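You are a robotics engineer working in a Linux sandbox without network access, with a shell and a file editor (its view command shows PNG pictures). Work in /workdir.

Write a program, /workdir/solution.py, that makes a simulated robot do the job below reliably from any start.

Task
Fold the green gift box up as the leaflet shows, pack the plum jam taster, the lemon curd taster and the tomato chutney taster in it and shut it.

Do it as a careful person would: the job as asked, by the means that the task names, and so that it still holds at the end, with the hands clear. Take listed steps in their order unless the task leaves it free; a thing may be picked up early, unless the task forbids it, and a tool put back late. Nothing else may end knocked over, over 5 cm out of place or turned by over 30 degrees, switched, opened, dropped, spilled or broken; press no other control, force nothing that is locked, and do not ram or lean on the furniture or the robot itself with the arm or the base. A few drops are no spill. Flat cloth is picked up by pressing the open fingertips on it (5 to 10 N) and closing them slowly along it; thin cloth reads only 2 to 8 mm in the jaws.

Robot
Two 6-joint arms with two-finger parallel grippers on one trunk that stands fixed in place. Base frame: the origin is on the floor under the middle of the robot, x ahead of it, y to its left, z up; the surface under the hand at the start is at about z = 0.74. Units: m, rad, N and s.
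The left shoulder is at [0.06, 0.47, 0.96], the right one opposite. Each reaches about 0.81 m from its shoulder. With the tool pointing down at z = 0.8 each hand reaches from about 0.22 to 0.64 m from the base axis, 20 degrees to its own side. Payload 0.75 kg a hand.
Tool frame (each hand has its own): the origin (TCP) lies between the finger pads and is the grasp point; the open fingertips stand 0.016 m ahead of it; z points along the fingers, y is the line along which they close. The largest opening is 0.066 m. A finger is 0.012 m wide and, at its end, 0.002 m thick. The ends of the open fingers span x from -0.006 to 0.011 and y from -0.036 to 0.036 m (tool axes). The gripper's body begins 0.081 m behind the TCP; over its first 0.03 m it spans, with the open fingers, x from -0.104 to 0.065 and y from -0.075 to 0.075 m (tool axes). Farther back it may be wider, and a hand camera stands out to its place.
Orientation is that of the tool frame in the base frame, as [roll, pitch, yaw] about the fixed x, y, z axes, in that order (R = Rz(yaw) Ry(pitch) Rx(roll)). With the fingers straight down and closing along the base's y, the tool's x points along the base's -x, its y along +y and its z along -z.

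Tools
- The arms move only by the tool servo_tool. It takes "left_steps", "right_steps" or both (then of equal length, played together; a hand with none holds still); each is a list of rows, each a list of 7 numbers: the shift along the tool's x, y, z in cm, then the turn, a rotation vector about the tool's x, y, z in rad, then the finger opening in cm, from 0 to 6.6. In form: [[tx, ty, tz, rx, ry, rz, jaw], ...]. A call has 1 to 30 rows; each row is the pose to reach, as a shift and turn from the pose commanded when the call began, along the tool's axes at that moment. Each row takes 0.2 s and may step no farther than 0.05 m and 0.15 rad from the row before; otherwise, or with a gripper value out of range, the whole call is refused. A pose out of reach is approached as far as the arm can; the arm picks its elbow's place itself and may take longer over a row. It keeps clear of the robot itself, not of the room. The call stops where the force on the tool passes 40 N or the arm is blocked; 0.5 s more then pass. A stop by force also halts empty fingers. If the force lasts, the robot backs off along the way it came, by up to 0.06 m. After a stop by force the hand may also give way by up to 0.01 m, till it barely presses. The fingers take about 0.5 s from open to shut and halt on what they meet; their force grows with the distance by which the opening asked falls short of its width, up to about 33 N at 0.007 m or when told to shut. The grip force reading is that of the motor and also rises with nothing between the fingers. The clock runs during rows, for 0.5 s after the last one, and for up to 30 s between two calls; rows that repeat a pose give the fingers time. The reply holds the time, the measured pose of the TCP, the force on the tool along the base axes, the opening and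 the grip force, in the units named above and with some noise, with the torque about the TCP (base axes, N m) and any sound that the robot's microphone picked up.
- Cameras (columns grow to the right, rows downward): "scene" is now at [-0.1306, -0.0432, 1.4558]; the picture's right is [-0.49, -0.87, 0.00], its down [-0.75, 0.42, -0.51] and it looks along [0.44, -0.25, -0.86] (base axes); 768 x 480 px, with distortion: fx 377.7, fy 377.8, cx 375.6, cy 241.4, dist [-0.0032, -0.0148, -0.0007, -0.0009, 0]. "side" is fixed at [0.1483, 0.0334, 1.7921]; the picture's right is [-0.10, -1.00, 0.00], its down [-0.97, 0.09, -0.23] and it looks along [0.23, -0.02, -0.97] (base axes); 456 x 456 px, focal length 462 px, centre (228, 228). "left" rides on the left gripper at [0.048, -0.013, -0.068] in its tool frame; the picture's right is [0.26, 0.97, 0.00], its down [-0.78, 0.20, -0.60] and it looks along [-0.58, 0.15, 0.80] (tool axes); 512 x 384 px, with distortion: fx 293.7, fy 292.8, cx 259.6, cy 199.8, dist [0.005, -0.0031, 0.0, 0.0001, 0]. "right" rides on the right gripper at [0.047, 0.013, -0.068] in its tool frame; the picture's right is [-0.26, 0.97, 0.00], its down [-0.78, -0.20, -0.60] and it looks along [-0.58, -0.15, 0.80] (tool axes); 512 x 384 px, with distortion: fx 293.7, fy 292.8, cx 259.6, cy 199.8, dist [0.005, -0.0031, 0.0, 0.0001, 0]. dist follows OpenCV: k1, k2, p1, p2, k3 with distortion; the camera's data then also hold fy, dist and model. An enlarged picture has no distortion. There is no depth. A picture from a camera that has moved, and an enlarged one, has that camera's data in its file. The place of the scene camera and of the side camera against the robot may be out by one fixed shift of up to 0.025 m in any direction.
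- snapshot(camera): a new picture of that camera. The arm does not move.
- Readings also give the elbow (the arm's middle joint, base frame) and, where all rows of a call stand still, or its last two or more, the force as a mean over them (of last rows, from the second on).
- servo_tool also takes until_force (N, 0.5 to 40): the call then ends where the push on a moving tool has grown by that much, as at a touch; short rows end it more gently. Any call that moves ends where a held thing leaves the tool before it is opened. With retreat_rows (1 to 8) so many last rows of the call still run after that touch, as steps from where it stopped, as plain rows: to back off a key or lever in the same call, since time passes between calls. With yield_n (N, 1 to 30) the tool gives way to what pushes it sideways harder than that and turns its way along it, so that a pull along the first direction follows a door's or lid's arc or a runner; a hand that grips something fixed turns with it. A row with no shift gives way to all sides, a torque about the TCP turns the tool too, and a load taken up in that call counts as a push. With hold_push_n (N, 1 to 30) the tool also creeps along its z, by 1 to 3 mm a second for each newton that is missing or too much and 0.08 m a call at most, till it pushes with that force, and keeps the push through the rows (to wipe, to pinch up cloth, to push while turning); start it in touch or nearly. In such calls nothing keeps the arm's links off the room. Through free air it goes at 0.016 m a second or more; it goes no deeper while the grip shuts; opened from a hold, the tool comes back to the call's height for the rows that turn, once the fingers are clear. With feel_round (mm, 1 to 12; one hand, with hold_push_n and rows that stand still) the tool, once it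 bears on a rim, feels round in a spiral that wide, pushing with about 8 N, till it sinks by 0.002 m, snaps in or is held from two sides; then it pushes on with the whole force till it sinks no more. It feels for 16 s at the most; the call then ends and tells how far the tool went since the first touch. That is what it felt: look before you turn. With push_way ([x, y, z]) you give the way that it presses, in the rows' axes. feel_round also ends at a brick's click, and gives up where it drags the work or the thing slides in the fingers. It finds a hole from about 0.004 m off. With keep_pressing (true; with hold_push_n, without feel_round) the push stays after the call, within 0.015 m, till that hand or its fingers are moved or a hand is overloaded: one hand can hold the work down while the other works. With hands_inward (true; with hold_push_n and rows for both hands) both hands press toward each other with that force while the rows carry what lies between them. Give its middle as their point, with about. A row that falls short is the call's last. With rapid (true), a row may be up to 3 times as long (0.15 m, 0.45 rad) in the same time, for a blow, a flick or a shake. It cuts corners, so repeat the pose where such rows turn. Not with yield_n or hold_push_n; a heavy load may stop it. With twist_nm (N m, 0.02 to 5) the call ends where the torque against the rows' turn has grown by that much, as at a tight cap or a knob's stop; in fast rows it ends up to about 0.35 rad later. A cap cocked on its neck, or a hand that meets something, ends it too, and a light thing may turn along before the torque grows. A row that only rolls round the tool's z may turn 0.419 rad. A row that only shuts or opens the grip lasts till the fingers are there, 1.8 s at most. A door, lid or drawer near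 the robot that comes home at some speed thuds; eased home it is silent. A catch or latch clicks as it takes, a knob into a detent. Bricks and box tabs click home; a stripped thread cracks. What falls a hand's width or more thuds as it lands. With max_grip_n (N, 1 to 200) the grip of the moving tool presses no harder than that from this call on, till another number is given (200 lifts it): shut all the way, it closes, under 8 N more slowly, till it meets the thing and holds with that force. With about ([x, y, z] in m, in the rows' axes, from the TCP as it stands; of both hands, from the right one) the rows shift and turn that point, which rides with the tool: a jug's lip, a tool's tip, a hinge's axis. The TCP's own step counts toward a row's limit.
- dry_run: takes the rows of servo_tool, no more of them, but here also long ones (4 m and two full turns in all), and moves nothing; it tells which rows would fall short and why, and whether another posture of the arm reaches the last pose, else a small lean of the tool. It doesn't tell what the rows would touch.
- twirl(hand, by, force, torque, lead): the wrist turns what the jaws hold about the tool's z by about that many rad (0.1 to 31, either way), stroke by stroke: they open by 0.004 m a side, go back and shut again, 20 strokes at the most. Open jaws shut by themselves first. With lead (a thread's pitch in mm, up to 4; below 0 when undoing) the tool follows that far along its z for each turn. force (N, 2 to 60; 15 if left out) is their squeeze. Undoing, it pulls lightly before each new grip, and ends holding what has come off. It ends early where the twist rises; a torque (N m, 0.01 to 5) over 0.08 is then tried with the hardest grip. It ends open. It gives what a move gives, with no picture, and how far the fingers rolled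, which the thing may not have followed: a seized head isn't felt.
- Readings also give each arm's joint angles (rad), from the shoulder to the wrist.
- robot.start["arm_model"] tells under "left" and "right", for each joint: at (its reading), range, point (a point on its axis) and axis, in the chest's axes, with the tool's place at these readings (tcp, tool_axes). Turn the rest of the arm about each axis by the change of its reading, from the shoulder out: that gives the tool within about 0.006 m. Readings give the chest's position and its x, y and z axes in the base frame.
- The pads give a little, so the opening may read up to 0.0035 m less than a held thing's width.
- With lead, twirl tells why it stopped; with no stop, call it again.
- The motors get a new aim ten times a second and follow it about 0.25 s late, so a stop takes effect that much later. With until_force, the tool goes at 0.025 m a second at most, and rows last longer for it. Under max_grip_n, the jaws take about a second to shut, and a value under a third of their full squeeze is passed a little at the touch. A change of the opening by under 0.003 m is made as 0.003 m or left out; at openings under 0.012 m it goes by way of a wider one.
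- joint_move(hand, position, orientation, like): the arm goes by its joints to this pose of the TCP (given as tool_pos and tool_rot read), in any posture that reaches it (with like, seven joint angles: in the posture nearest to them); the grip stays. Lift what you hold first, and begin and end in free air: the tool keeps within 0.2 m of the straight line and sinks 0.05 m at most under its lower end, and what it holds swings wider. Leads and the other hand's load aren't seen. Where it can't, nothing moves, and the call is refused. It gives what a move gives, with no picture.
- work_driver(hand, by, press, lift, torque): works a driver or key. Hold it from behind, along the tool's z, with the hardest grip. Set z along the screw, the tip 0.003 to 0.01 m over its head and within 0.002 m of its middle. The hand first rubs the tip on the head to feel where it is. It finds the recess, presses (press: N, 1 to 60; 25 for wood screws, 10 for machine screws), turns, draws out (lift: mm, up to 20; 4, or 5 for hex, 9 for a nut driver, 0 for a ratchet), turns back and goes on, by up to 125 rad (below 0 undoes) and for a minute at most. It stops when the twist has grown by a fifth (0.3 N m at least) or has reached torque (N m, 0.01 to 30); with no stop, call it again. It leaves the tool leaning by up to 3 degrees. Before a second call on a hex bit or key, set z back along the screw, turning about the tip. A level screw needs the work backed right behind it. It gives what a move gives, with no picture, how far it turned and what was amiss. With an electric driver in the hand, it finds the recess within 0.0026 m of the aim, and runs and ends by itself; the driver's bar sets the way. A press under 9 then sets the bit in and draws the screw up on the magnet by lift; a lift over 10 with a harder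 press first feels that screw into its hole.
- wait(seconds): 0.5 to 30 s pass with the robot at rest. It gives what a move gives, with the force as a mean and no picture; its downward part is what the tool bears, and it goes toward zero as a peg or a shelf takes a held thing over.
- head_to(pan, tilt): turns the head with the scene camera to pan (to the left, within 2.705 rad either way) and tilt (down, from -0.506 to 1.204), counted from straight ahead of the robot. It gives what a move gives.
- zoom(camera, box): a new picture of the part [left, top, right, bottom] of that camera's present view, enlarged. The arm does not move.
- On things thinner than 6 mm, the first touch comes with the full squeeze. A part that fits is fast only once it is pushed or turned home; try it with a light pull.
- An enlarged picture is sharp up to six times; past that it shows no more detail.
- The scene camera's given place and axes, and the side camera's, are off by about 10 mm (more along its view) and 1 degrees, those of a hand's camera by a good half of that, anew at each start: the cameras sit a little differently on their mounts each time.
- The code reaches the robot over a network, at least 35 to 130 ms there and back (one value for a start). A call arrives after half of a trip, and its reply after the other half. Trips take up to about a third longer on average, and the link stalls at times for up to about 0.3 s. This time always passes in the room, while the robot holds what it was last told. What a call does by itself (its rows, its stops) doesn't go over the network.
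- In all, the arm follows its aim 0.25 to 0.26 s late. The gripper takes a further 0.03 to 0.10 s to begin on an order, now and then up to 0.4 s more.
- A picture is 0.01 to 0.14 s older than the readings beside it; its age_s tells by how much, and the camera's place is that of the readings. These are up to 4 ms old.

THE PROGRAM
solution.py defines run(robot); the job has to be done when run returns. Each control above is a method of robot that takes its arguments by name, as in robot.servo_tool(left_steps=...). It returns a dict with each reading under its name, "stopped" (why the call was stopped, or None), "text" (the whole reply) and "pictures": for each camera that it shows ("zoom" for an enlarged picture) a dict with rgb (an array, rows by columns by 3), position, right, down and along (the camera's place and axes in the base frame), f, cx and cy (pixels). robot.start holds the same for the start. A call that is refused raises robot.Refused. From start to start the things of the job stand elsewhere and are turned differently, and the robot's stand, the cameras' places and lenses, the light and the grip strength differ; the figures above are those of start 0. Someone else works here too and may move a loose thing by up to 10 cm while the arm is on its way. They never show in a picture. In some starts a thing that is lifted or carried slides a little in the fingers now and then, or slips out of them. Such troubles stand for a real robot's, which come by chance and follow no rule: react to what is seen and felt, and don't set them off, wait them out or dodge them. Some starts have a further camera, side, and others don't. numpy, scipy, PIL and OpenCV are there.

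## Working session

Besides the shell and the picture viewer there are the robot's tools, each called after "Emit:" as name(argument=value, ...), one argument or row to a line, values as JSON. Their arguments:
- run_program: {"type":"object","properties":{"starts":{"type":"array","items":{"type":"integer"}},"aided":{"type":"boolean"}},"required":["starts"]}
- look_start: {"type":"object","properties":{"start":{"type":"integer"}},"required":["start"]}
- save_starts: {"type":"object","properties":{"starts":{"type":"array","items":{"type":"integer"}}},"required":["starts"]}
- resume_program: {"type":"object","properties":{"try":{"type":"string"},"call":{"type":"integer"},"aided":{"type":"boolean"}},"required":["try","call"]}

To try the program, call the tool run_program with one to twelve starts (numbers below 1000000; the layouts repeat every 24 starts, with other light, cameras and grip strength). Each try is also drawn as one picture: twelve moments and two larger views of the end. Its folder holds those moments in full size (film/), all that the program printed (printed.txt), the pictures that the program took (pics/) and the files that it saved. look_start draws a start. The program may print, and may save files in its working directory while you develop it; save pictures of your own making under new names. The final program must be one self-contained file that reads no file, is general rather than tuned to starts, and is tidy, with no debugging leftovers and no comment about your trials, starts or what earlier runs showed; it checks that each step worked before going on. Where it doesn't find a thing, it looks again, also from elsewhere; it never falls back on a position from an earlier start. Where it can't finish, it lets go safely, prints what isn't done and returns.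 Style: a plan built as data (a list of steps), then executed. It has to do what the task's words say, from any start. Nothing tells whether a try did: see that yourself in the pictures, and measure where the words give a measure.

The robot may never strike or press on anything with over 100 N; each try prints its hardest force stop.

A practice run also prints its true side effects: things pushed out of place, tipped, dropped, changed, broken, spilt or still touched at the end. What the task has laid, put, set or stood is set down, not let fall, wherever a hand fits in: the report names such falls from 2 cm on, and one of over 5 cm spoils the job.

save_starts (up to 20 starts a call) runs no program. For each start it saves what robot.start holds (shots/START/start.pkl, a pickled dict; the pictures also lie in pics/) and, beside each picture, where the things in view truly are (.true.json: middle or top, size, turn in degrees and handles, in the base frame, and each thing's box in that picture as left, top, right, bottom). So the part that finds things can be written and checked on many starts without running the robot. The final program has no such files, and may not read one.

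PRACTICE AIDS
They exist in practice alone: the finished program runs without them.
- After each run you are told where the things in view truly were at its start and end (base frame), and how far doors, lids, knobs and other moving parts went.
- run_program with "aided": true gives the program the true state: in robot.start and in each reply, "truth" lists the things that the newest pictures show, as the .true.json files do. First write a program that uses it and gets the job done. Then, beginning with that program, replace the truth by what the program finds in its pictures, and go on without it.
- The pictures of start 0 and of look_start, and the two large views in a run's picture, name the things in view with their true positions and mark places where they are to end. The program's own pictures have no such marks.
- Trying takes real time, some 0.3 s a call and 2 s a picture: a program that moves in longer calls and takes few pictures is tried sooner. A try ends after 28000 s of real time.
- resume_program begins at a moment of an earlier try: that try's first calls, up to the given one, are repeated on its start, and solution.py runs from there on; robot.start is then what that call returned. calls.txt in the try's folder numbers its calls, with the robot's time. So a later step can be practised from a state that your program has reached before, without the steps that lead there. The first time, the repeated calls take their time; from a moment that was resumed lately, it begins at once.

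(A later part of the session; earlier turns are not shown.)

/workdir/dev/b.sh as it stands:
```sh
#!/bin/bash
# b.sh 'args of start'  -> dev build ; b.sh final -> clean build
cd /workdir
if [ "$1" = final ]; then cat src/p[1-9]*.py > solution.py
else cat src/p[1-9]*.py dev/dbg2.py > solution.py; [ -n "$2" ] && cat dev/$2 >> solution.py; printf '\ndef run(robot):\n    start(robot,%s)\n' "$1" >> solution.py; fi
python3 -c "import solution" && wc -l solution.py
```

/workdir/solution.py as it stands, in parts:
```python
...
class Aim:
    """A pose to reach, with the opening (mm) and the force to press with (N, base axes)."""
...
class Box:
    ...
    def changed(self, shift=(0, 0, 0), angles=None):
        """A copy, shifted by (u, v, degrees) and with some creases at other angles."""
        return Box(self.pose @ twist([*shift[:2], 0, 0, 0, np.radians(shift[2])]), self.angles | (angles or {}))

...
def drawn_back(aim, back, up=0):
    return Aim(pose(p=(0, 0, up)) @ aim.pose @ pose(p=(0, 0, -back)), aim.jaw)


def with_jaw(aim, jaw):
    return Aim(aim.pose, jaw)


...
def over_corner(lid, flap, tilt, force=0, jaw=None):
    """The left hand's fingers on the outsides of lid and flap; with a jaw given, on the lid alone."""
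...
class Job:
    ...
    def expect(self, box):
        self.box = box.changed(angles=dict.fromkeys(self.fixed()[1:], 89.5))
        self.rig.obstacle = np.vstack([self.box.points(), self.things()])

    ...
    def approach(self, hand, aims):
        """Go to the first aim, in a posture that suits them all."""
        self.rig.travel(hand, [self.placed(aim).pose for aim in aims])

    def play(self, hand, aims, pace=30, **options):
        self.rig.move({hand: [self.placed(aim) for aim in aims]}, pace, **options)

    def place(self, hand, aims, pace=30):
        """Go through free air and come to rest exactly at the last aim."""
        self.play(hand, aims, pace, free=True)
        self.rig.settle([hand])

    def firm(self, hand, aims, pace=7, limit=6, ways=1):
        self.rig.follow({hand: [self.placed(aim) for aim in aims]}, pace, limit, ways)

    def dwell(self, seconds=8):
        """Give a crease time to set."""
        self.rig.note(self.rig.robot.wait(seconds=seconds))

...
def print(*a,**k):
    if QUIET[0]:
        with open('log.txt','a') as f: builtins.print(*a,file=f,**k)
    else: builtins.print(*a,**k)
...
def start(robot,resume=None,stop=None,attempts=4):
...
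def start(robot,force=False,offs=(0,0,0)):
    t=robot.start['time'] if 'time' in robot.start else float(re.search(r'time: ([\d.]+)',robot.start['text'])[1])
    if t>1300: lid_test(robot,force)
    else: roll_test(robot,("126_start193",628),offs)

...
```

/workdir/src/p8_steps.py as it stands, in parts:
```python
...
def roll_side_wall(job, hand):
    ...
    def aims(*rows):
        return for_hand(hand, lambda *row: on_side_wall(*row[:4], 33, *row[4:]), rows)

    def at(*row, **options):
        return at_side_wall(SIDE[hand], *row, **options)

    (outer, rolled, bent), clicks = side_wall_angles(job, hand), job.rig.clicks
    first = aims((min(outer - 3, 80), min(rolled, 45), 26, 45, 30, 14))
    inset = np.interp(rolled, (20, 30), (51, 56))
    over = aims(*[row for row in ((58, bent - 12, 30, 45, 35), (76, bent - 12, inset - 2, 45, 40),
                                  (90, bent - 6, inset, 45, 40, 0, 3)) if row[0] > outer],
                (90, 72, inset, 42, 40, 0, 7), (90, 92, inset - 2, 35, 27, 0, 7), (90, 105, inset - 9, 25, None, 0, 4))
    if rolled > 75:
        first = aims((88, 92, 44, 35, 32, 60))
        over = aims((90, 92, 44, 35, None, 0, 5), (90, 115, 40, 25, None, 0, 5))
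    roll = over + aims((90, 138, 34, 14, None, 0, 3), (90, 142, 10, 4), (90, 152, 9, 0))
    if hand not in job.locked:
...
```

```bash
cd /workdir; cat dev/dbg2.py; echo ------; cat dev/e66.py; echo ------; cat dev/lg.sh dev/ends.py; grep -n "def beside_lid" -A14 src/p6_moves.py; grep -n "def over_corner" -A14 src/p6_moves.py; nproc; df -h /workdir | tail -1
```

```text
def yaw_of(T):
    return np.degrees(np.arctan2(T[1, 0], T[0, 0]))




# ======================= dev layer
import pickle, sys, time, traceback
np.set_printoptions(linewidth=200, suppress=True, precision=1)
def short(n): return ''.join(w[0] for w in n.split()[3:])
NAMES={'fw':'front','bw':'back','l':'lid','tf':'flap'}
for _s in('left','right'): NAMES.update({_s[0]+'fe':_s+' front ear',_s[0]+'be':_s+' back ear',_s[0]+'ow':_s+' outer',_s[0]+'wt':_s+' top',_s[0]+'iw':_s+' inner',_s[0]+'lw':_s+' wing'})
ABBR={v:k for k,v in NAMES.items()}
import builtins
QUIET=[False]
def print(*a,**k):
    if QUIET[0]:
        with open('log.txt','a') as f: builtins.print(*a,file=f,**k)
    else: builtins.print(*a,**k)
class Counted:
    def __init__(s,robot,n=0): s.__dict__.update(robot=robot,n=n,truth={},t=0,fresh=set())
    def __getattr__(s,k):
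        v=getattr(s.robot,k)
        if k in('start','Refused'): return v
        def f(**kw):
            s.n+=1
            r=v(**kw); s.t=r.get('time',s.t)
            s.truth.update({t['name']:t for t in r.get('truth',[])}); s.fresh={t['name'] for t in r.get('truth',[])}
            if r.get('stopped'): print('  STOP',s.n,r['stopped'][11:].replace('the held thing left the tool; the commanded pose is now the measured one','slid')[:90])
            m=[l for l in r.get('text','').split('\n') if l.startswith('heard')]
            if m: print('  HEARD',s.n,m[0][7:60])
            return r
        return f
def true_box(c):
    b=c.truth.get('green gift box')
    return None if b is None else flat_pose(b['centre'][0]*1000,b['centre'][1]*1000,b['yaw']+90)
def true_angles(c): return {NAMES[short(n)]:t['now'] for n,t in c.truth.items() if 'now' in t and n in c.fresh and short(n) in NAMES}
def true_jars(c): return {n[:-7]:np.array(t['centre'])*1000 for n,t in c.truth.items() if n.endswith(' taster') and 'goal' not in n}
class _P(pickle.Pickler):
    def persistent_id(s,o):
        if isinstance(o,Counted): return ('robot',)
        if isinstance(o,type) and globals().get(o.__name__) is o: return ('cls',o.__name__)
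        if id(o) in _SHARED: return ('shared',_SHARED[id(o)])
        return None
_SHARED={}
def share(plan):
    for i,st in enumerate(plan):
        for a in('station','hold'):
            if getattr(st,a) is not None: _SHARED.setdefault(id(getattr(st,a)),(st.text,a))
def save(job,text):
    c=job.rig.robot; keep=job.blank_views
    if len(job.blanks)>1: job.blank_views=[]
    with open(f'ck{c.n}.pkl','wb') as f: _P(f).dump((job,text))
    job.blank_views=keep
def load(path,n,robot,plan):
    c=Counted(robot,n)
    class U_(pickle.Unpickler):
        def persistent_load(s,p):
            if p[0]=='shared': return getattr([st for st in plan if st.text==p[1][0]][0],p[1][1])
            return c if p[0]=='robot' else globals()[p[1]]
    job,text=U_(open(f'/workdir/runs/{path}/ck{n}.pkl','rb')).load()
    if robot is not None and 'left_tool_pos' in robot.start: job.rig.note(robot.start)
    return job,text
_fit=Sighting.fit
def _fit2(self,box,doubtful):
    out=_fit(self,box,doubtful); _fit2.all.append((self,box,list(doubtful),out)); return out
_fit2.all=[]; Sighting.fit=_fit2
_survey=Job.survey
def _survey2(job,likely=None,*a):
    c=job.rig.robot; n0=c.n; doubtful=list(likely or ()); _fit2.all=[]
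    try: _survey(job,likely,*a)
    finally:
        sg,guess,dbt,(box,sup)=([f for f in _fit2.all if np.allclose(f[3][0].pose,job.box.pose)] or _fit2.all)[-1]; T=true_box(c); ta=true_angles(c); v=sg.view; box=job.box
        if T is not None:
            e=(inv(T)@box.pose)[:2,3]; ey=(yaw_of(box.pose)-yaw_of(T)+180)%360-180
            bad={k:a for k,a in ta.items() if k in doubtful or abs(a-box.angles[k])>8}|{k:np.nan for k in doubtful if k not in ta}
            line=f"  s{c.n} {np.round(box.pose[:2,3]).astype(int)} {yaw_of(box.pose):.0f} err{np.round(e).astype(int)}{ey:.0f} q{sup:.2f} "+' '.join(f'{ABBR[k]}={box.angles[k]:.0f}/{a:.0f}' for k,a in bad.items())+(f" tilt{c.truth['green gift box']['tilt']}" if c.truth['green gift box']['tilt']>1 else '')
            if c.n-n0>1 or bad or norm(e)>3 or abs(ey)>1.5 or sup<0.55: print(line)
        with open(f'sv{c.n}.pkl','wb') as f: pickle.dump(dict(rgb=v.rgb,pose=v.pose,focal=v.focal,centre=v.centre,guess=(guess.pose,guess.angles),fit=(box.pose,box.angles),doubtful=dbt,T=T,true=ta,balls=job.rig.balls(),support=sup),f)
Job.survey=_survey2
_perform=Step.perform
STOP_AT=None
class Halt(BaseException): pass
def _perform2(step,job):
    c=job.rig.robot
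    save(job,step.text)
    if step.text==STOP_AT: raise Halt()
    print(f'#{c.n} t{c.t:.0f} {step.text}'+(f' (try {step.failures+1})' if step.failures else ''))
    try: _perform(step,job)
    except (Failed,c.Refused) as e:
        print('  FAILED',c.n,[f'{t.name}:{t.lineno}' for t in traceback.extract_tb(e.__traceback__)][2:])
        raise
    if step.action is pack_jar or step.action is calibrate_on_blank:
        tj=true_jars(c); print('  jars',{k[0]:np.round(v[:2]-tj[k][:2]).astype(int).tolist() if k in tj else None for k,v in job.jars.items()},{k[0]:np.round(carry(inv(true_box(c)),tj[k])).astype(int).tolist() for k in job.packed if k in tj})
Step.perform=_perform2
_cal=calibrate
def calibrate(arms,views,blanks):
    se,B=_cal(arms,views,blanks); T=true_box(_C[0])
    print('  cal',[len(v.rim[0]) for v in views[-1]],*(() if T is None else ((inv(T)@B)[:3,3],round(yaw_of(B)-yaw_of(T),1))))
    return se,B
_choose=Station.choose
def _choose2(st,job):
    T=_choose(st,job); d=T[:2,3]-st.places[0][:2,3]; t=yaw_of(T)-yaw_of(st.places[0])
    if norm(d)>1 or abs(t)>1: print('  station shift',d,round(t))
    return T
Station.choose=_choose2
_C=[None]
def start(robot,resume=None,stop=None,attempts=4):
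    global STOP_AT
    QUIET[0]=True; STOP_AT=stop; plan=make_plan(); share(plan)
    if resume:
        t0=float(re.search(r'time: ([\d.]+)',robot.start['text'])[1]) if 'time' not in robot.start else robot.start['time']
        when=lambda r: [float(l.split()[1]) for l in open(f'/workdir/runs/{r[0]}/calls.txt') if l.split()[0]==str(r[1])][0]
        plan0=plan; pick=min(resume,key=lambda r: abs(when(r)-t0)); STOP_AT=pick[2] if len(pick)>2 else stop
        job,text=load(*pick[:2],robot,plan); k=[s.text for s in plan].index(text); plan=[Step('-',lambda job:0)]+plan[k:]
    else: job=Job(Counted(robot))
    _C[0]=job.rig.robot; _J[0]=job
    try: undone=execute(job,plan,attempts)
    except Halt: print('halted',job.rig.robot.n); return job
    QUIET[0]=False; print('UNDONE' if undone else 'DONE',job.rig.robot.n,job.rig.robot.t,undone[0].text if undone else '')
    return job
_note=Rig.note; _last={}
def _note2(rig,reply):
    _note(rig,reply); c=rig.robot
    if not isinstance(c,Counted) or not QUIET[0] or _J[0] is None or _J[0].box is None: return reply
    fr=[f for f in traceback.extract_stack()[:-1] if f.name not in('send','command','relax','move','follow','play','place','firm','settle','swing','go_round','travel','approach','park','dwell','clear_view','fold_over')][-1]
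    B=_J[0].box.pose; R=B[:3,:3].T; T=true_box(c); I=lambda v: ','.join(f'{x:.0f}' for x in v)
    out=f'{c.n} {fr.name}:{fr.lineno}'
    for h,a in rig.arms.items():
        if np.abs(a.q-PARKED).max()<0.1: continue
        p=tip_of(inv(B)@a.goal); key=(h,'g')
        if key in _last and norm(_last[key]-tip_of(a.goal))<0.01 and _J[0].hold is not None and _J[0].hold.hand==h: out+=f' {h[0].upper()}|F{norm(a.force):.0f} m{I(R@rig.miss(h))}'
        else: out+=f' {h[0].upper()}[{I(p)}] m{",".join(f"{x:.1f}" for x in R@rig.miss(h))} p{I(R@a.push)} F{I(R@a.force)} w{a.width:.0f}'
        _last[key]=tip_of(a.goal)
    if T is not None:
        b=c.truth['green gift box']; out+=f" box{I(carry(inv(B),np.array(b['centre'])*1000))},{(yaw_of(T)-yaw_of(B)+180)%360-180:.0f}"+(f" t{b['tilt']}" if b['tilt'] else '')
    if fr.name in('pack_jar','carry_jar','set_jar_down','grasp_jar') or _J[0].packed:
        for n,t in c.truth.items():
            if n.endswith(' taster') and n in c.fresh:
                p=carry(inv(B if T is None else T),np.array(t['centre'])*1000)
                if norm(p-_last.get(n,0))>1.5 or t.get('tilt'): out+=f" {n[0]}[{I(p)}]"+(f"t{t['tilt']}" if t.get('tilt') else ''); _last[n]=p
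    for k,v in true_angles(c).items():
        if abs(v-_last.get(k,0))>STEP_: out+=f' {ABBR[k]}={v:.0f}'; _last[k]=v
    with open('trace.txt','a') as f: f.write(out+'\n')
    return reply
Rig.note=_note2
_J=[None]; STEP_=1.5
------


def finish(job,plan,text,attempts,first=0):
    k=[s.text for s in plan].index(text); plan=plan[k-1:]; plan[0]=Step('-',lambda job:0); plan[1].failures=first
    try: undone=execute(job,plan,attempts)
    except Halt: undone=None
    QUIET[0]=False; print('UNDONE' if undone else 'DONE',job.rig.robot.n,job.rig.robot.t)

def lid_test(robot,force=False):
    QUIET[0]=True; plan=make_plan(); share(plan)
    job,text=load("126_start213",984,robot,plan); c=_C[0]=job.rig.robot; _J[0]=job; c.n=940
    step=[s for s in plan if s.text==text][0]; job.hold=step.hold; job.station.place=job.box.pose
    job.rig.note(c.wait(seconds=0.5))
    job.survey({"lid":58,"flap":110}); print(true_angles(c),true_box(c)[:2,3],yaw_of(true_box(c)),job.box.pose[:2,3],yaw_of(job.box.pose))
    a=job.rig.arms['left']; print('tip',tip_of(inv(job.box.pose)@a.pose),a.width,a.force)
    job.rig.look('left'); job.rig.look('right'); print(true_angles(c))
    for h in HANDS: job.rig.relax(h)
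    job.play("right",[on_wall_top(RIGHT,0,15)],3)
    if force: job.firm("left",[over_corner(*r) for r in ((52,105,15),(52,92,15),(60,92,21),(66,92,24))],6,4)
    job.firm("left",[over_corner(*r) for r in ((60,112,21),(66,110,24),(69,104,22,0,60),(80,97,12,0,66),(89,90,5,0,66))[force:]],6,4)
    job.dwell(); e=over_corner(89,90,5,0,66)
    job.play("left",[e,drawn_back(e,0,10),drawn_back(e,0,80)],8); job.expect(job.box.changed(angles={"flap":88,"lid":0}))
    job.clear_view(step.gives); job.survey(step.gives); print('result',step.has_result(job))
    i=recover(job,plan,plan.index(step)); finish(job,plan,plan[i].text,3,1)

def roll_test(robot,ck,offs):
    global STOP_AT
    QUIET[0]=True; plan=make_plan(); share(plan)
    job,text=load(*ck,robot,plan); c=_C[0]=job.rig.robot; _J[0]=job
    if job.station is not None: job.station.place=job.box.pose
    k=[s.text for s in plan].index(text); STOP_AT=plan[k+1].text
    def shifted(job,hand):
        P=Job.placed
        Job.placed=lambda j,aim,at=None: P(j,Aim(pose(p=np.multiply(offs,(1,SIDE[hand],1)))@aim.pose,aim.jaw,aim.push),at)
        try: roll_side_wall(job,hand)
        finally: Job.placed=P
    plan[k].action=shifted; finish(job,plan,text,1)

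def start(robot,force=False,offs=(0,0,0)):
    t=robot.start['time'] if 'time' in robot.start else float(re.search(r'time: ([\d.]+)',robot.start['text'])[1])
    if t>1300: lid_test(robot,force)
    else: roll_test(robot,("126_start193",628),offs)
------
#!/bin/bash
# lg.sh run [from call] : compact log
f=/workdir/runs/$1/log.txt
awk -v from=${2:-0} '/^#/{n=substr($1,2)+0} n>=from' $f | grep -v '^  s[0-9]* .*q[0-9.]* $' | grep -v "FAILED [0-9]* \[\]" | sed 's/\/nan//g; s/ degrees//g; s/ crease stands at//g; s/^Could not [^:]*:/  ->/; s/^#\([0-9]*\) t[0-9]* /#\1 /; s/^  s\([0-9]*\) \[[^]]*\] [-0-9]* /  s\1 /; s/ the / /g' | cut -c1-130
import glob,cv2,numpy as np,re,sys,json
run=sys.argv[1]; num=lambda p:int(re.findall(r'\d+',p.split('/')[-1])[0])
tiles=[]
for d in sorted(glob.glob(f'/workdir/runs/{run}_start*'),key=lambda p:int(p.split('start')[-1])):
    zs=sorted(glob.glob(d+'/pics/*_zoom.png'),key=num)
    def crop(f):
        j=json.load(open(f[:-4]+'.json')); im=cv2.imread(f); p=np.array([0.34,0.1,0.79])-j['position']
        z=p@j['along']; c=(j['cx']+j['f']*(p@j['right'])/z, j['cy']+j['f']*(p@j['down'])/z); s=j['f']/z*0.26/260
        im=cv2.warpAffine(im,np.float32([[s,0,c[0]-130*s],[0,s,c[1]-105*s]]),(260,210),flags=cv2.WARP_INVERSE_MAP|cv2.INTER_AREA)
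        return np.clip(255*(im/255.)**0.6,0,255).astype(np.uint8)
    t=np.hstack([crop(zs[int(sys.argv[2])]),crop(zs[-1])]); cv2.putText(t,d.split('start')[-1],(5,20),0,0.7,(0,0,255),2); tiles.append(t)
while len(tiles)%3: tiles.append(0*tiles[0])
cv2.imwrite('/workdir/dev/ends.png',np.vstack([np.hstack(tiles[i:i+3]) for i in range(0,len(tiles),3)]))
161:def beside_lid(lid):
162-    """The left hand's shut fingers pressed into the wing just under the lid's left edge."""
163-    return fingertip(carry(frame("lid", {"back": 90, "lid": lid}), (208, 77, 12)), toward(65, -105), U, 0)
164-
165-
166-def on_lid(height=0, force=0):
167-    """One of the left hand's fingers on the lid and the other on the side wall, which stops it once the lid is home."""
168-    return fingertip((-10, 90, 66 + height), toward(3, 45), U + V, 40, 1, -force * UP)
147:def over_corner(lid, flap, tilt, force=0, jaw=None):
148-    """The left hand's fingers on the outsides of lid and flap; with a jaw given, on the lid alone."""
149-    angles = {"back": 90, "lid": lid, "flap": flap}
150-    L, F = frame("lid", angles), frame("flap", angles)
151-    across = U * cosd(tilt) + UP * sind(tilt)
152-    if jaw is None:
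153-        front = carry(F, (230.7 + 34, 10, 0))
154-        jaw = (L[:3, 3] - front) @ L[:3, 2] / (across @ L[:3, 2])
155-        rear = front + jaw * across
156-    else:
157-        rear = carry(L, (230.7 - 30, 10, 0))
158-    return fingertip(rear, toward(tilt, 0), across, jaw, 1, force * L[:3, 2])
159-
160-
161-def beside_lid(lid):
2
/dev/vda        252G   17G   65G  21% /
```

```bash
cd /workdir; cat > dev/e67.py <<'EOF'

_shut=shut_lid
def shut_lid(job):
    if getattr(job,'forced',False): return _shut(job)
    job.forced=True
    pick=int(abs(job.rig.robot.start['left_tool_pos'][0])*1e4)%3
    f=(84,92,99)[pick]; print('  forced flap',f)
    first = with_jaw(over_corner(0, 77, -24), 56)
    way = [over_corner(*row) for row in ((15, 80, -18), (30, min(f,90), -3), (43, f, 8), (52, f, 15), (60, f, 21),
                                         (66, f, 24), (69, f, 22, 0, 60), (80, 97, 12, 0, 66), (89, 90, 5, 0, 66))]
    way=[Aim(a.pose,min(a.jaw,66),a.push) for a in way]
    job.approach("left", [drawn_back(first, 10, 50), first] + way)
    job.place("left", [drawn_back(first, 10, 15)])
    job.play("left", [first], 10)
    job.firm("left", way, 6, 4)
    job.dwell()
    job.play("left", [way[-1], drawn_back(way[-1], 0, 10), drawn_back(way[-1], 0, 80)], 8)
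    job.expect(job.box.changed(angles={"flap": 88}))
EOF
sed -i 's/inset = np.interp(rolled, (20, 30), (51, 56))/inset = np.interp(rolled, (22, 32), (51, 56))/' src/p8_steps.py
dev/b.sh 'attempts=4' e67.py; python3 - <<'EOF'
import sys; sys.path.insert(0,'/workdir')
import solution as S
for f in (84,92,99):
    print([round(S.over_corner(*row).jaw) for row in ((15, 80, -18), (30, min(f,90), -3), (43, f, 8), (52, f, 15), (60, f, 21),(66, f, 24))])
print([round(S.over_corner(*row).jaw) for row in ((15, 84, -18), (30, 97, -3), (43, 110, 8), (52, 116, 15), (60, 116, 21),(66, 111, 24))])
EOF
```

```text
2382 solution.py
[41, 42, 43, 44, 45, 47]
[41, 42, 43, 44, 46, 48]
[41, 42, 43, 44, 45, 48]
[42, 42, 41, 41, 42, 45]
```

Emit:
run_program(
  starts=[202,213,205,208],
  aided=true,
)

```text
start 202: the program ran to its end; ended at 1614 s after 1040 calls; force stops 0; side effects: none; picture: runs/133_start202/film.png
truly, at the start (base frame, m): green gift box middle [0.32, 0.215, 0.741], turned -61.0 degrees; plum jam taster middle [0.262, -0.201, 0.764], turned -23.0 degrees; green gift box inside top [0.324, 0.217, 0.743], turned -61.0 degrees; lemon curd taster middle [0.287, -0.143, 0.764], turned -23.0 degrees; tomato chutney taster middle [0.312, -0.086, 0.764], turned -23.0 degrees; green gift box back wall middle [0.398, 0.258, 0.741], turned to -0.0 degrees (shut 90.0, open 0.0); green gift box right back ear middle [0.453, 0.157, 0.741], turned to 0.0 degrees (shut 90.0, open 0.0); green gift box right outer wall middle [0.381, 0.105, 0.741], turned to -0.0 degrees (shut 90.0, open 0.0); green gift box front wall middle [0.243, 0.172, 0.741], turned to 0.0 degrees (shut 90.0, open 0.0); green gift box left back ear middle [0.341, 0.358, 0.741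], turned to 0.0 degrees (shut 90.0, open 0.0); green gift box lid middle [0.475, 0.301, 0.741], turned to -0.0 degrees (shut 90.0, open 0.0); green gift box right wall top middle [0.399, 0.074, 0.741], turned to 0.0 degrees (shut 90.0, open 0.0); green gift box left outer wall middle [0.259, 0.325, 0.741], turned to -0.0 degrees (shut 90.0, open 0.0); green gift box right front ear middle [0.299, 0.072, 0.741], turned to -0.0 degrees (shut 90.0, open 0.0); green gift box right lid wing middle [0.526, 0.208, 0.741], turned to 0.0 degrees (shut 90.0, open 0.0); green gift box left front ear middle [0.188, 0.273, 0.741], turned to -0.0 degrees (shut 90.0, open 0.0)
truly, at the end (base frame, m): green gift box middle [0.354, 0.097, 0.741], turned -94.0 degrees; plum jam taster middle [0.381, 0.096, 0.762], turned 72.0 degrees; green gift box inside top [0.358, 0.097, 0.743], turned -94.0 degrees; lemon curd taster middle [0.339, 0.13, 0.762], turned 59.0 degrees; tomato chutney taster middle [0.342, 0.065, 0.762], turned -60.0 degrees; green gift box left wall top middle [0.36, 0.187, 0.807], turned to 83.8 degrees (shut 90.0, open 0.0); green gift box left outer wall middle [0.361, 0.19, 0.774], turned to 89.6 degrees (shut 90.0, open 0.0); green gift box left front ear middle [0.329, 0.189, 0.773], turned to 89.7 degrees (shut 90.0, open 0.0); green gift box left inner wall middle [0.36, 0.183, 0.775], turned to 95.5 degrees (shut 90.0, open 0.0); green gift box left lid wing middle [0.361, 0.176, 0.781], turned to 96.8 degrees (shut 90.0, open 0.0); green gift box left back ear middle [0.391, 0.185, 0.772], turned to 89.5 degrees (shut 90.0, open 0.0)
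truly, parts that move: green gift box back wall turns from 90 (shut) to 0 (open) degrees: -0 at the start, -0 to 132.9 on the way, 90.9 at the end; green gift box right back ear turns from 90 (shut) to 0 (open) degrees: 0 at the start, 0 to 150.1 on the way, 89.5 at the end; green gift box right outer wall turns from 90 (shut) to 0 (open) degrees: -0 at the start, -0 to 90.9 on the way, 89.6 at the end; green gift box front wall turns from 90 (shut) to 0 (open) degrees: 0 at the start, 0 to 146.6 on the way, 89.5 at the end; green gift box left back ear turns from 90 (shut) to 0 (open) degrees: 0 at the start, -2.9 to 154 on the way, 89.5 at the end; green gift box lid turns from 90 (shut) to 0 (open) degrees: -0 at the start, -10.4 to 90.3 on the way, 90.3 at the end; green gift box right wall top turns from 90 (shut) to 0 (open) degrees: 0 at the start, -0.1 to 99 on the way, 80.9 at the end; green gift box left outer wall turns from 90 (shut) to 0 (open) degrees: -0 at the start, -0 to 90.5 on the way, 89.6 at the end
DONE 1040 1614.1

start 213: the program ran to its end; ended at 1558 s after 1024 calls; force stops 0; side effects: none; picture: runs/133_start213/film.png
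truly, at the start (base frame, m): green gift box middle [0.374, 0.273, 0.741], turned -106.0 degrees; plum jam taster middle [0.426, -0.208, 0.764], turned 3.0 degrees; green gift box inside top [0.378, 0.272, 0.743], turned -106.0 degrees; lemon curd taster middle [0.423, -0.145, 0.764], turned 3.0 degrees; tomato chutney taster middle [0.42, -0.082, 0.764], turned 3.0 degrees; green gift box right outer wall middle [0.339, 0.152, 0.741], turned to -0.0 degrees (shut 90.0, open 0.0); taster tray middle [0.423, -0.145, 0.746], turned 3.0 degrees; green gift box right back ear middle [0.426, 0.138, 0.741], turned to 0.0 degrees (shut 90.0, open 0.0); green gift box right wall top middle [0.328, 0.118, 0.741], turned to 0.0 degrees (shut 90.0, open 0.0); green gift box right front ear middle [0.258, 0.187, 0.741], turned to -0.0 degrees (shut 90.0, open 0.0); green gift box back wall middle [0.46, 0.248, 0.741], turned to -0.0 degrees (shut 90.0, open 0.0); green gift box front wall middle [0.289, 0.298, 0.741], turned to 0.0 degrees (shut 90.0, open 0.0); green gift box right inner wall middle [0.319, 0.084, 0.741], turned to 0.0 degrees (shut 90.0, open 0.0); green gift box right lid wing middle [0.514, 0.121, 0.741], turned to 0.0 degrees (shut 90.0, open 0.0); green gift box lid middle [0.543, 0.223, 0.741], turned to -0.0 degrees (shut 90.0, open 0.0); green gift box left outer wall middle [0.409, 0.394, 0.741], turned to -0.0 degrees (shut 90.0, open 0.0)
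truly, at the end (base frame, m): green gift box middle [0.349, 0.097, 0.741], turned -91.0 degrees; plum jam taster middle [0.377, 0.099, 0.762], turned -20.0 degrees; green gift box inside top [0.353, 0.097, 0.743], turned -91.0 degrees; lemon curd taster middle [0.334, 0.129, 0.762], turned -18.0 degrees; tomato chutney taster middle [0.34, 0.068, 0.762], turned -10.0 degrees; green gift box left wall top middle [0.351, 0.187, 0.807], turned to 81.6 degrees (shut 90.0, open 0.0); green gift box left outer wall middle [0.351, 0.191, 0.774], turned to 89.6 degrees (shut 90.0, open 0.0); green gift box left front ear middle [0.32, 0.188, 0.773], turned to 89.5 degrees (shut 90.0, open 0.0); green gift box left inner wall middle [0.351, 0.184, 0.776], turned to 97.7 degrees (shut 90.0, open 0.0); green gift box left lid wing middle [0.352, 0.177, 0.782], turned to 95.4 degrees (shut 90.0, open 0.0); green gift box left back ear middle [0.382, 0.187, 0.773], turned to 89.5 degrees (shut 90.0, open 0.0)
truly, parts that move: green gift box right outer wall turns from 90 (shut) to 0 (open) degrees: -0 at the start, -0 to 91.5 on the way, 89.6 at the end; green gift box right back ear turns from 90 (shut) to 0 (open) degrees: 0 at the start, -0.6 to 148.3 on the way, 89.5 at the end; green gift box right wall top turns from 90 (shut) to 0 (open) degrees: 0 at the start, 0 to 96.9 on the way, 93.3 at the end; green gift box right front ear turns from 90 (shut) to 0 (open) degrees: -0 at the start, -26.5 to 158.6 on the way, 89.7 at the end; green gift box back wall turns from 90 (shut) to 0 (open) degrees: -0 at the start, -0 to 134.7 on the way, 90.3 at the end; green gift box front wall turns from 90 (shut) to 0 (open) degrees: 0 at the start, 0 to 146 on the way, 90.1 at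 the end; green gift box right inner wall turns from 90 (shut) to 0 (open) degrees: 0 at the start, -0.1 to 110.9 on the way, 86.1 at the end; green gift box right lid wing turns from 90 (shut) to 0 (open) degrees: 0 at the start, -0.5 to 167.3 on the way, 99.1 at the end
DONE 1024 1557.7

start 205: the program ran to its end; ended at 1854 s after 1105 calls; force stops 0; side effects: none; picture: runs/133_start205/film.png
truly, at the start (base frame, m): green gift box middle [0.348, 0.19, 0.741], turned -106.0 degrees; plum jam taster middle [0.263, -0.189, 0.764], turned -61.0 degrees; green gift box inside top [0.352, 0.189, 0.743], turned -106.0 degrees; lemon curd taster middle [0.318, -0.158, 0.764], turned -61.0 degrees; tomato chutney taster middle [0.372, -0.127, 0.764], turned -61.0 degrees; taster tray middle [0.318, -0.158, 0.746], turned -61.0 degrees; green gift box back wall middle [0.434, 0.165, 0.741], turned to -0.0 degrees (shut 90.0, open 0.0); green gift box left outer wall middle [0.384, 0.311, 0.741], turned to -0.0 degrees (shut 90.0, open 0.0); green gift box left back ear middle [0.465, 0.276, 0.741], turned to 0.0 degrees (shut 90.0, open 0.0); green gift box front wall middle [0.263, 0.215, 0.741], turned to 0.0 degrees (shut 90.0, open 0.0); green gift box left wall top middle [0.394, 0.345, 0.741], turned to 0.0 degrees (shut 90.0, open 0.0); green gift box left front ear middle [0.297, 0.325, 0.741], turned to -0.0 degrees (shut 90.0, open 0.0); green gift box right inner wall middle [0.293, 0.001, 0.741], turned to 0.0 degrees (shut 90.0, open 0.0); green gift box left inner wall middle [0.404, 0.379, 0.741], turned to 0.0 degrees (shut 90.0, open 0.0); green gift box lid middle [0.517, 0.14, 0.741], turned to -0.0 degrees (shut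 90.0, open 0.0); green gift box left lid wing middle [0.548, 0.242, 0.741], turned to 0.0 degrees (shut 90.0, open 0.0)
truly, at the end (base frame, m): green gift box middle [0.336, 0.1, 0.741], turned -90.0 degrees; plum jam taster middle [0.368, 0.104, 0.762], turned 71.0 degrees; green gift box inside top [0.34, 0.1, 0.743], turned -90.0 degrees; lemon curd taster middle [0.324, 0.13, 0.762], turned -89.0 degrees; tomato chutney taster middle [0.335, 0.065, 0.762], turned -69.0 degrees; green gift box left wall top middle [0.335, 0.19, 0.806], turned to 91.4 degrees (shut 90.0, open 0.0); green gift box left lid wing middle [0.332, 0.178, 0.82], turned to 98.5 degrees (shut 90.0, open 0.0); green gift box left outer wall middle [0.335, 0.193, 0.774], turned to 89.6 degrees (shut 90.0, open 0.0); green gift box left front ear middle [0.304, 0.19, 0.772], turned to 89.5 degrees (shut 90.0, open 0.0); green gift box left inner wall middle [0.335, 0.186, 0.774], turned to 88.0 degrees (shut 90.0, open 0.0); green gift box left back ear middle [0.366, 0.19, 0.772], turned to 89.5 degrees (shut 90.0, open 0.0)
truly, parts that move: green gift box back wall turns from 90 (shut) to 0 (open) degrees: -0 at the start, -0 to 132.8 on the way, 90.7 at the end; green gift box left outer wall turns from 90 (shut) to 0 (open) degrees: -0 at the start, -0 to 90.4 on the way, 89.6 at the end; green gift box left back ear turns from 90 (shut) to 0 (open) degrees: 0 at the start, -2.3 to 151.1 on the way, 89.5 at the end; green gift box front wall turns from 90 (shut) to 0 (open) degrees: 0 at the start, 0 to 147 on the way, 90.6 at the end; green gift box left wall top turns from 90 (shut) to 0 (open) degrees: 0 at the start, 0 to 99.6 on the way, 91.4 at the end; green gift box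 left front ear turns from 90 (shut) to 0 (open) degrees: -0 at the start, -27.9 to 167.7 on the way, 89.5 at the end; green gift box right inner wall turns from 90 (shut) to 0 (open) degrees: 0 at the start, 0 to 110 on the way, 85.9 at the end; green gift box left inner wall turns from 90 (shut) to 0 (open) degrees: 0 at the start, -0.2 to 99 on the way, 88 at the end
UNDONE 1105 1825.4 shut the lid

start 208: the program ran to its end; ended at 1591 s after 974 calls; force stops 0; side effects: none; picture: runs/133_start208/film.png
truly, at the start (base frame, m): green gift box middle [0.287, 0.163, 0.741], turned -100.0 degrees; plum jam taster middle [0.338, -0.117, 0.764], turned -164.0 degrees; green gift box inside top [0.291, 0.162, 0.743], turned -100.0 degrees; lemon curd taster middle [0.356, -0.177, 0.764], turned -164.0 degrees; tomato chutney taster middle [0.374, -0.238, 0.764], turned -164.0 degrees; taster tray middle [0.356, -0.177, 0.746], turned -164.0 degrees; green gift box right inner wall middle [0.252, -0.031, 0.741], turned to 0.0 degrees (shut 90.0, open 0.0); green gift box right wall top middle [0.259, 0.003, 0.741], turned to 0.0 degrees (shut 90.0, open 0.0); green gift box right back ear middle [0.353, 0.034, 0.741], turned to 0.0 degrees (shut 90.0, open 0.0); green gift box right outer wall middle [0.265, 0.039, 0.741], turned to -0.0 degrees (shut 90.0, open 0.0); green gift box right lid wing middle [0.442, 0.027, 0.741], turned to 0.0 degrees (shut 90.0, open 0.0); green gift box front wall middle [0.2, 0.178, 0.741], turned to 0.0 degrees (shut 90.0, open 0.0); green gift box right front ear middle [0.181, 0.065, 0.741], turned to -0.0 degrees (shut 90.0, open 0.0); green gift box back wall middle [0.375, 0.147, 0.741],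 turned to -0.0 degrees (shut 90.0, open 0.0); green gift box left outer wall middle [0.31, 0.287, 0.741], turned to -0.0 degrees (shut 90.0, open 0.0); green gift box left front ear middle [0.221, 0.291, 0.741], turned to -0.0 degrees (shut 90.0, open 0.0)
truly, at the end (base frame, m): green gift box middle [0.337, 0.094, 0.741], turned -90.0 degrees; plum jam taster middle [0.367, 0.097, 0.762], turned -151.0 degrees; green gift box inside top [0.341, 0.094, 0.743], turned -90.0 degrees; lemon curd taster middle [0.324, 0.124, 0.762], turned -157.0 degrees; tomato chutney taster middle [0.332, 0.063, 0.762], turned -164.0 degrees; green gift box left lid wing middle [0.339, 0.173, 0.831], turned to 97.3 degrees (shut 90.0, open 0.0); green gift box left wall top middle [0.337, 0.185, 0.807], turned to 86.1 degrees (shut 90.0, open 0.0); green gift box left outer wall middle [0.337, 0.188, 0.774], turned to 89.6 degrees (shut 90.0, open 0.0); green gift box left front ear middle [0.306, 0.184, 0.772], turned to 89.5 degrees (shut 90.0, open 0.0); green gift box left inner wall middle [0.337, 0.181, 0.775], turned to 93.2 degrees (shut 90.0, open 0.0); green gift box left back ear middle [0.369, 0.185, 0.773], turned to 89.5 degrees (shut 90.0, open 0.0); green gift box tuck flap middle [0.293, 0.094, 0.879], turned to 64.9 degrees (shut 90.0, open 0.0)
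truly, parts that move: green gift box right inner wall turns from 90 (shut) to 0 (open) degrees: 0 at the start, -0.2 to 109.9 on the way, 94.8 at the end; green gift box right wall top turns from 90 (shut) to 0 (open) degrees: 0 at the start, 0 to 99.3 on the way, 84.5 at the end; green gift box right back ear turns from 90 (shut) to 0 (open) degrees: 0 at the start, 0 to 147.2 on the way, 89.5 at the end; green gift box right outer wall turns from 90 (shut) to 0 (open) degrees: -0 at the start, -0 to 90.6 on the way, 89.6 at the end; green gift box right lid wing turns from 90 (shut) to 0 (open) degrees: 0 at the start, -0.9 to 167.4 on the way, 97.5 at the end; green gift box front wall turns from 90 (shut) to 0 (open) degrees: 0 at the start, 0 to 146.8 on the way, 90.5 at the end; green gift box right front ear turns from 90 (shut) to 0 (open) degrees: -0 at the start, -27.9 to 158.7 on the way, 89.7 at the end; green gift box back wall turns from 90 (shut) to 0 (open) degrees: -0 at the start, -0 to 132.5 on the way, 89.5 at the end
UNDONE 974 1591.2 shut the lid
```

```bash
cd /workdir; for s in 202 213 205 208; do echo == $s; dev/lg.sh 133_start$s | grep -n -E "try|->|STOP|FAILED" | head -0; dev/lg.sh 133_start$s | awk '/fold flap/{p=1} p|| /try|->|STOP/' ; done
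```

```text
== 202
  STOP 438 row 1 (right hand): slid
  STOP 558 row 1 (right hand): slid
  STOP 685 row 3 (left hand): slid
#808 fold flap
  s811 err[-1  4]1 q0.69 rwt=90/80
  s822 err[-3  1]-1 q0.48 riw=90/99 rwt=90/80
  s828 err[-1  1]0 q0.45 riw=90/99 rwt=90/80
  s843 err[-2  1]1 q0.43 riw=90/99 rwt=90/80 tf=75/79
#843 fold left wing
  s878 err[-2  2]0 q0.52 riw=90/99 rwt=90/80 llw=98
#878 fold right wing
  s882 err[2 2]0 q0.47 rwt=90/80
  s924 err[-2  2]0 q0.64 rlw=99
#924 shut lid
  s929 err[-2  2]0 q0.63 riw=90/99 rwt=90/80
  s935 err[-2  2]0 q0.60 riw=90/99 rwt=90/80
  forced flap 99
  s970 err[-1  1]0 q0.40 riw=90/99 rwt=90/81 l=57/53 tf=87/65
  -> lid 57.
  s974 err[-3  1]0 q0.37 llw=76/97 tf=87/65 rlw=99 l=59
#974 shut lid (try 2)
  s977 err[-3  1]0 q0.33 riw=90/99 rwt=90/81 tf=87/65
  s981 err[-3  1]-0 q0.35 riw=90/99 rwt=90/81 tf=87/65
  s991 err[11  2]-1 q0.32 riw=90/99 rwt=90/81 l=3/4 tf=78/65
  s1027 err[-1  2]-0 q0.56 riw=90/98 rwt=90/81 l=84/79 tf=88/99
#1027 press lid home
  s1032 err[-1  2]0 q0.55 llw=79/97 tf=88/99
== 213
  STOP 559 row 3 (right hand): slid
  STOP 664 row 3 (left hand): slid
#789 fold flap
  s792 err[1 1]0 q0.82 liw=90/98 lwt=90/81
  s804 err[0 1]1 q0.82 liw=90/98
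  s829 err[0 1]-0 q0.75 tf=77/79
#829 fold left wing
  s859 err[1 1]0 q0.80 llw=96
#859 fold right wing
  s863 err[0 1]0 q0.81 liw=90/98
  s872 err[0 1]-0 q0.74 liw=90/98
  s910 err[2 0]0 q0.74 liw=90/98 rlw=100
#910 shut lid
  forced flap 84
  s956 err[1 2]1 q0.42 l=68/52 tf=88/65
  -> lid 68.
  s960 err[1 1]1 q0.37 liw=90/98 rlw=93 l=70
#960 shut lid (try 2)
  s963 err[0 1]1 q0.36 l=69/52 tf=89/65
  s969 err[2 1]1 q0.36 l=69/52 tf=89/65
  s977 err[4 2]1 q0.62 l=41/42 tf=77/65
  s1009 err[3 1]-0 q0.67 l=93/80 tf=88/98
#1009 press lid home
  s1014 err[3 2]0 q0.66 liw=90/98 l=93/80 tf=88/98
== 205
  STOP 573 row 2 (right hand): slid
  STOP 580 row 3 (right hand): slid
  STOP 703 row 3 (left hand): slid
  STOP 708 row 3 (left hand): slid
  STOP 709 ft hand): slid
#845 fold flap
  s903 err[1 0]0 q0.39 tf=74/78
#903 fold left wing
  s936 err[1 1]0 q0.47 llw=99
#936 fold right wing
  s985 err[1 1]-1 q0.59 rlw=101
#985 shut lid
  forced flap 84
  s1033 err[ 2 -1]-1 q0.19 l=5/53 tf=88/64
  FAILED 1033 ['_survey2:2285', 'survey:1301']
  -> box does not show clearly.
  s1042 err[ 2 -1]-1 q0.11 rlw=100 l=5
  -> box does not show clearly.
#1042 shut lid (try 2)
  s1050 err[ 2 -1]-1 q0.27 l=5/53 tf=88/64
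  FAILED 1050 ['take_hold:1347', 'take:1657', 'confirm:1317', '_survey2:2285', 'survey:1301']
  -> box does not show clearly.
  s1060 err[ 2 -1]-1 q0.14 rlw=100 l=5
  -> box does not show clearly.
#1060 shut lid (try 3)
  s1065 err[2 0]-1 q0.33 tf=87/64
  s1074 err[2 0]-1 q0.31 tf=87/64
  FAILED 1074 ['take_hold:1349', 'confirm:1317', '_survey2:2285', 'survey:1301']
  -> box does not show clearly.
  s1083 err[2 1]0 q0.16 llw=111/98 rlw=105 l=59
  -> box does not show clearly.
#1083 shut lid (try 4)
  s1086 err[1 1]0 q0.32 tf=87/64
  s1096 err[1 1]0 q0.23 tf=87/64
  FAILED 1096 ['take_hold:1349', 'confirm:1317', '_survey2:2285', 'survey:1301']
  -> box does not show clearly.
  s1105 err[1 1]0 q0.15 llw=111/98 rlw=103 l=59
  -> box does not show clearly.
== 208
  STOP 511 row 2 (right hand): slid
  STOP 520 row 3 (right hand): slid
#748 fold flap
  s788 err[2 6]1 q0.70 tf=76/79
#788 fold left wing
  s819 err[3 7]1 q0.82 llw=98
#819 fold right wing
  s865 err[2 7]1 q0.80 rlw=98
#865 shut lid
  forced flap 84
  s908 err[3 7]1 q0.49 l=60/53 tf=88/65
  -> lid 60.
  s912 err[2 8]1 q0.34 rlw=94 l=59
#912 shut lid (try 2)
  s915 err[3 8]1 q0.36 tf=88/65
  s921 err[2 8]2 q0.36 tf=88/65
  s929 err[4 7]1 q0.61 l=45/43 tf=58/65
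  FAILED 929 ['shut_lid:2365', 'shut_lid:1941', 'reopen_lid:1935']
  -> lid does not open again.
  s933 err[5 7]1 q0.65 rlw=96 l=44
#933 shut lid (try 3)
  s948 err[4 8]1 q0.61 l=44/43 tf=57/65
  FAILED 948 ['shut_lid:2365', 'shut_lid:1941', 'reopen_lid:1935']
  -> lid does not open again.
  s952 err[4 7]1 q0.60 llw=88/97 rlw=96 l=44
#952 shut lid (try 4)
  s960 err[4 7]1 q0.59 llw=84/97
  s970 err[4 7]1 q0.63 llw=83/97 l=45/42 tf=56/65
  FAILED 970 ['shut_lid:2365', 'shut_lid:1941', 'reopen_lid:1935']
  -> lid does not open again.
  s974 err[5 7]1 q0.64 llw=83/97 tf=56/65 rlw=97 l=45
```

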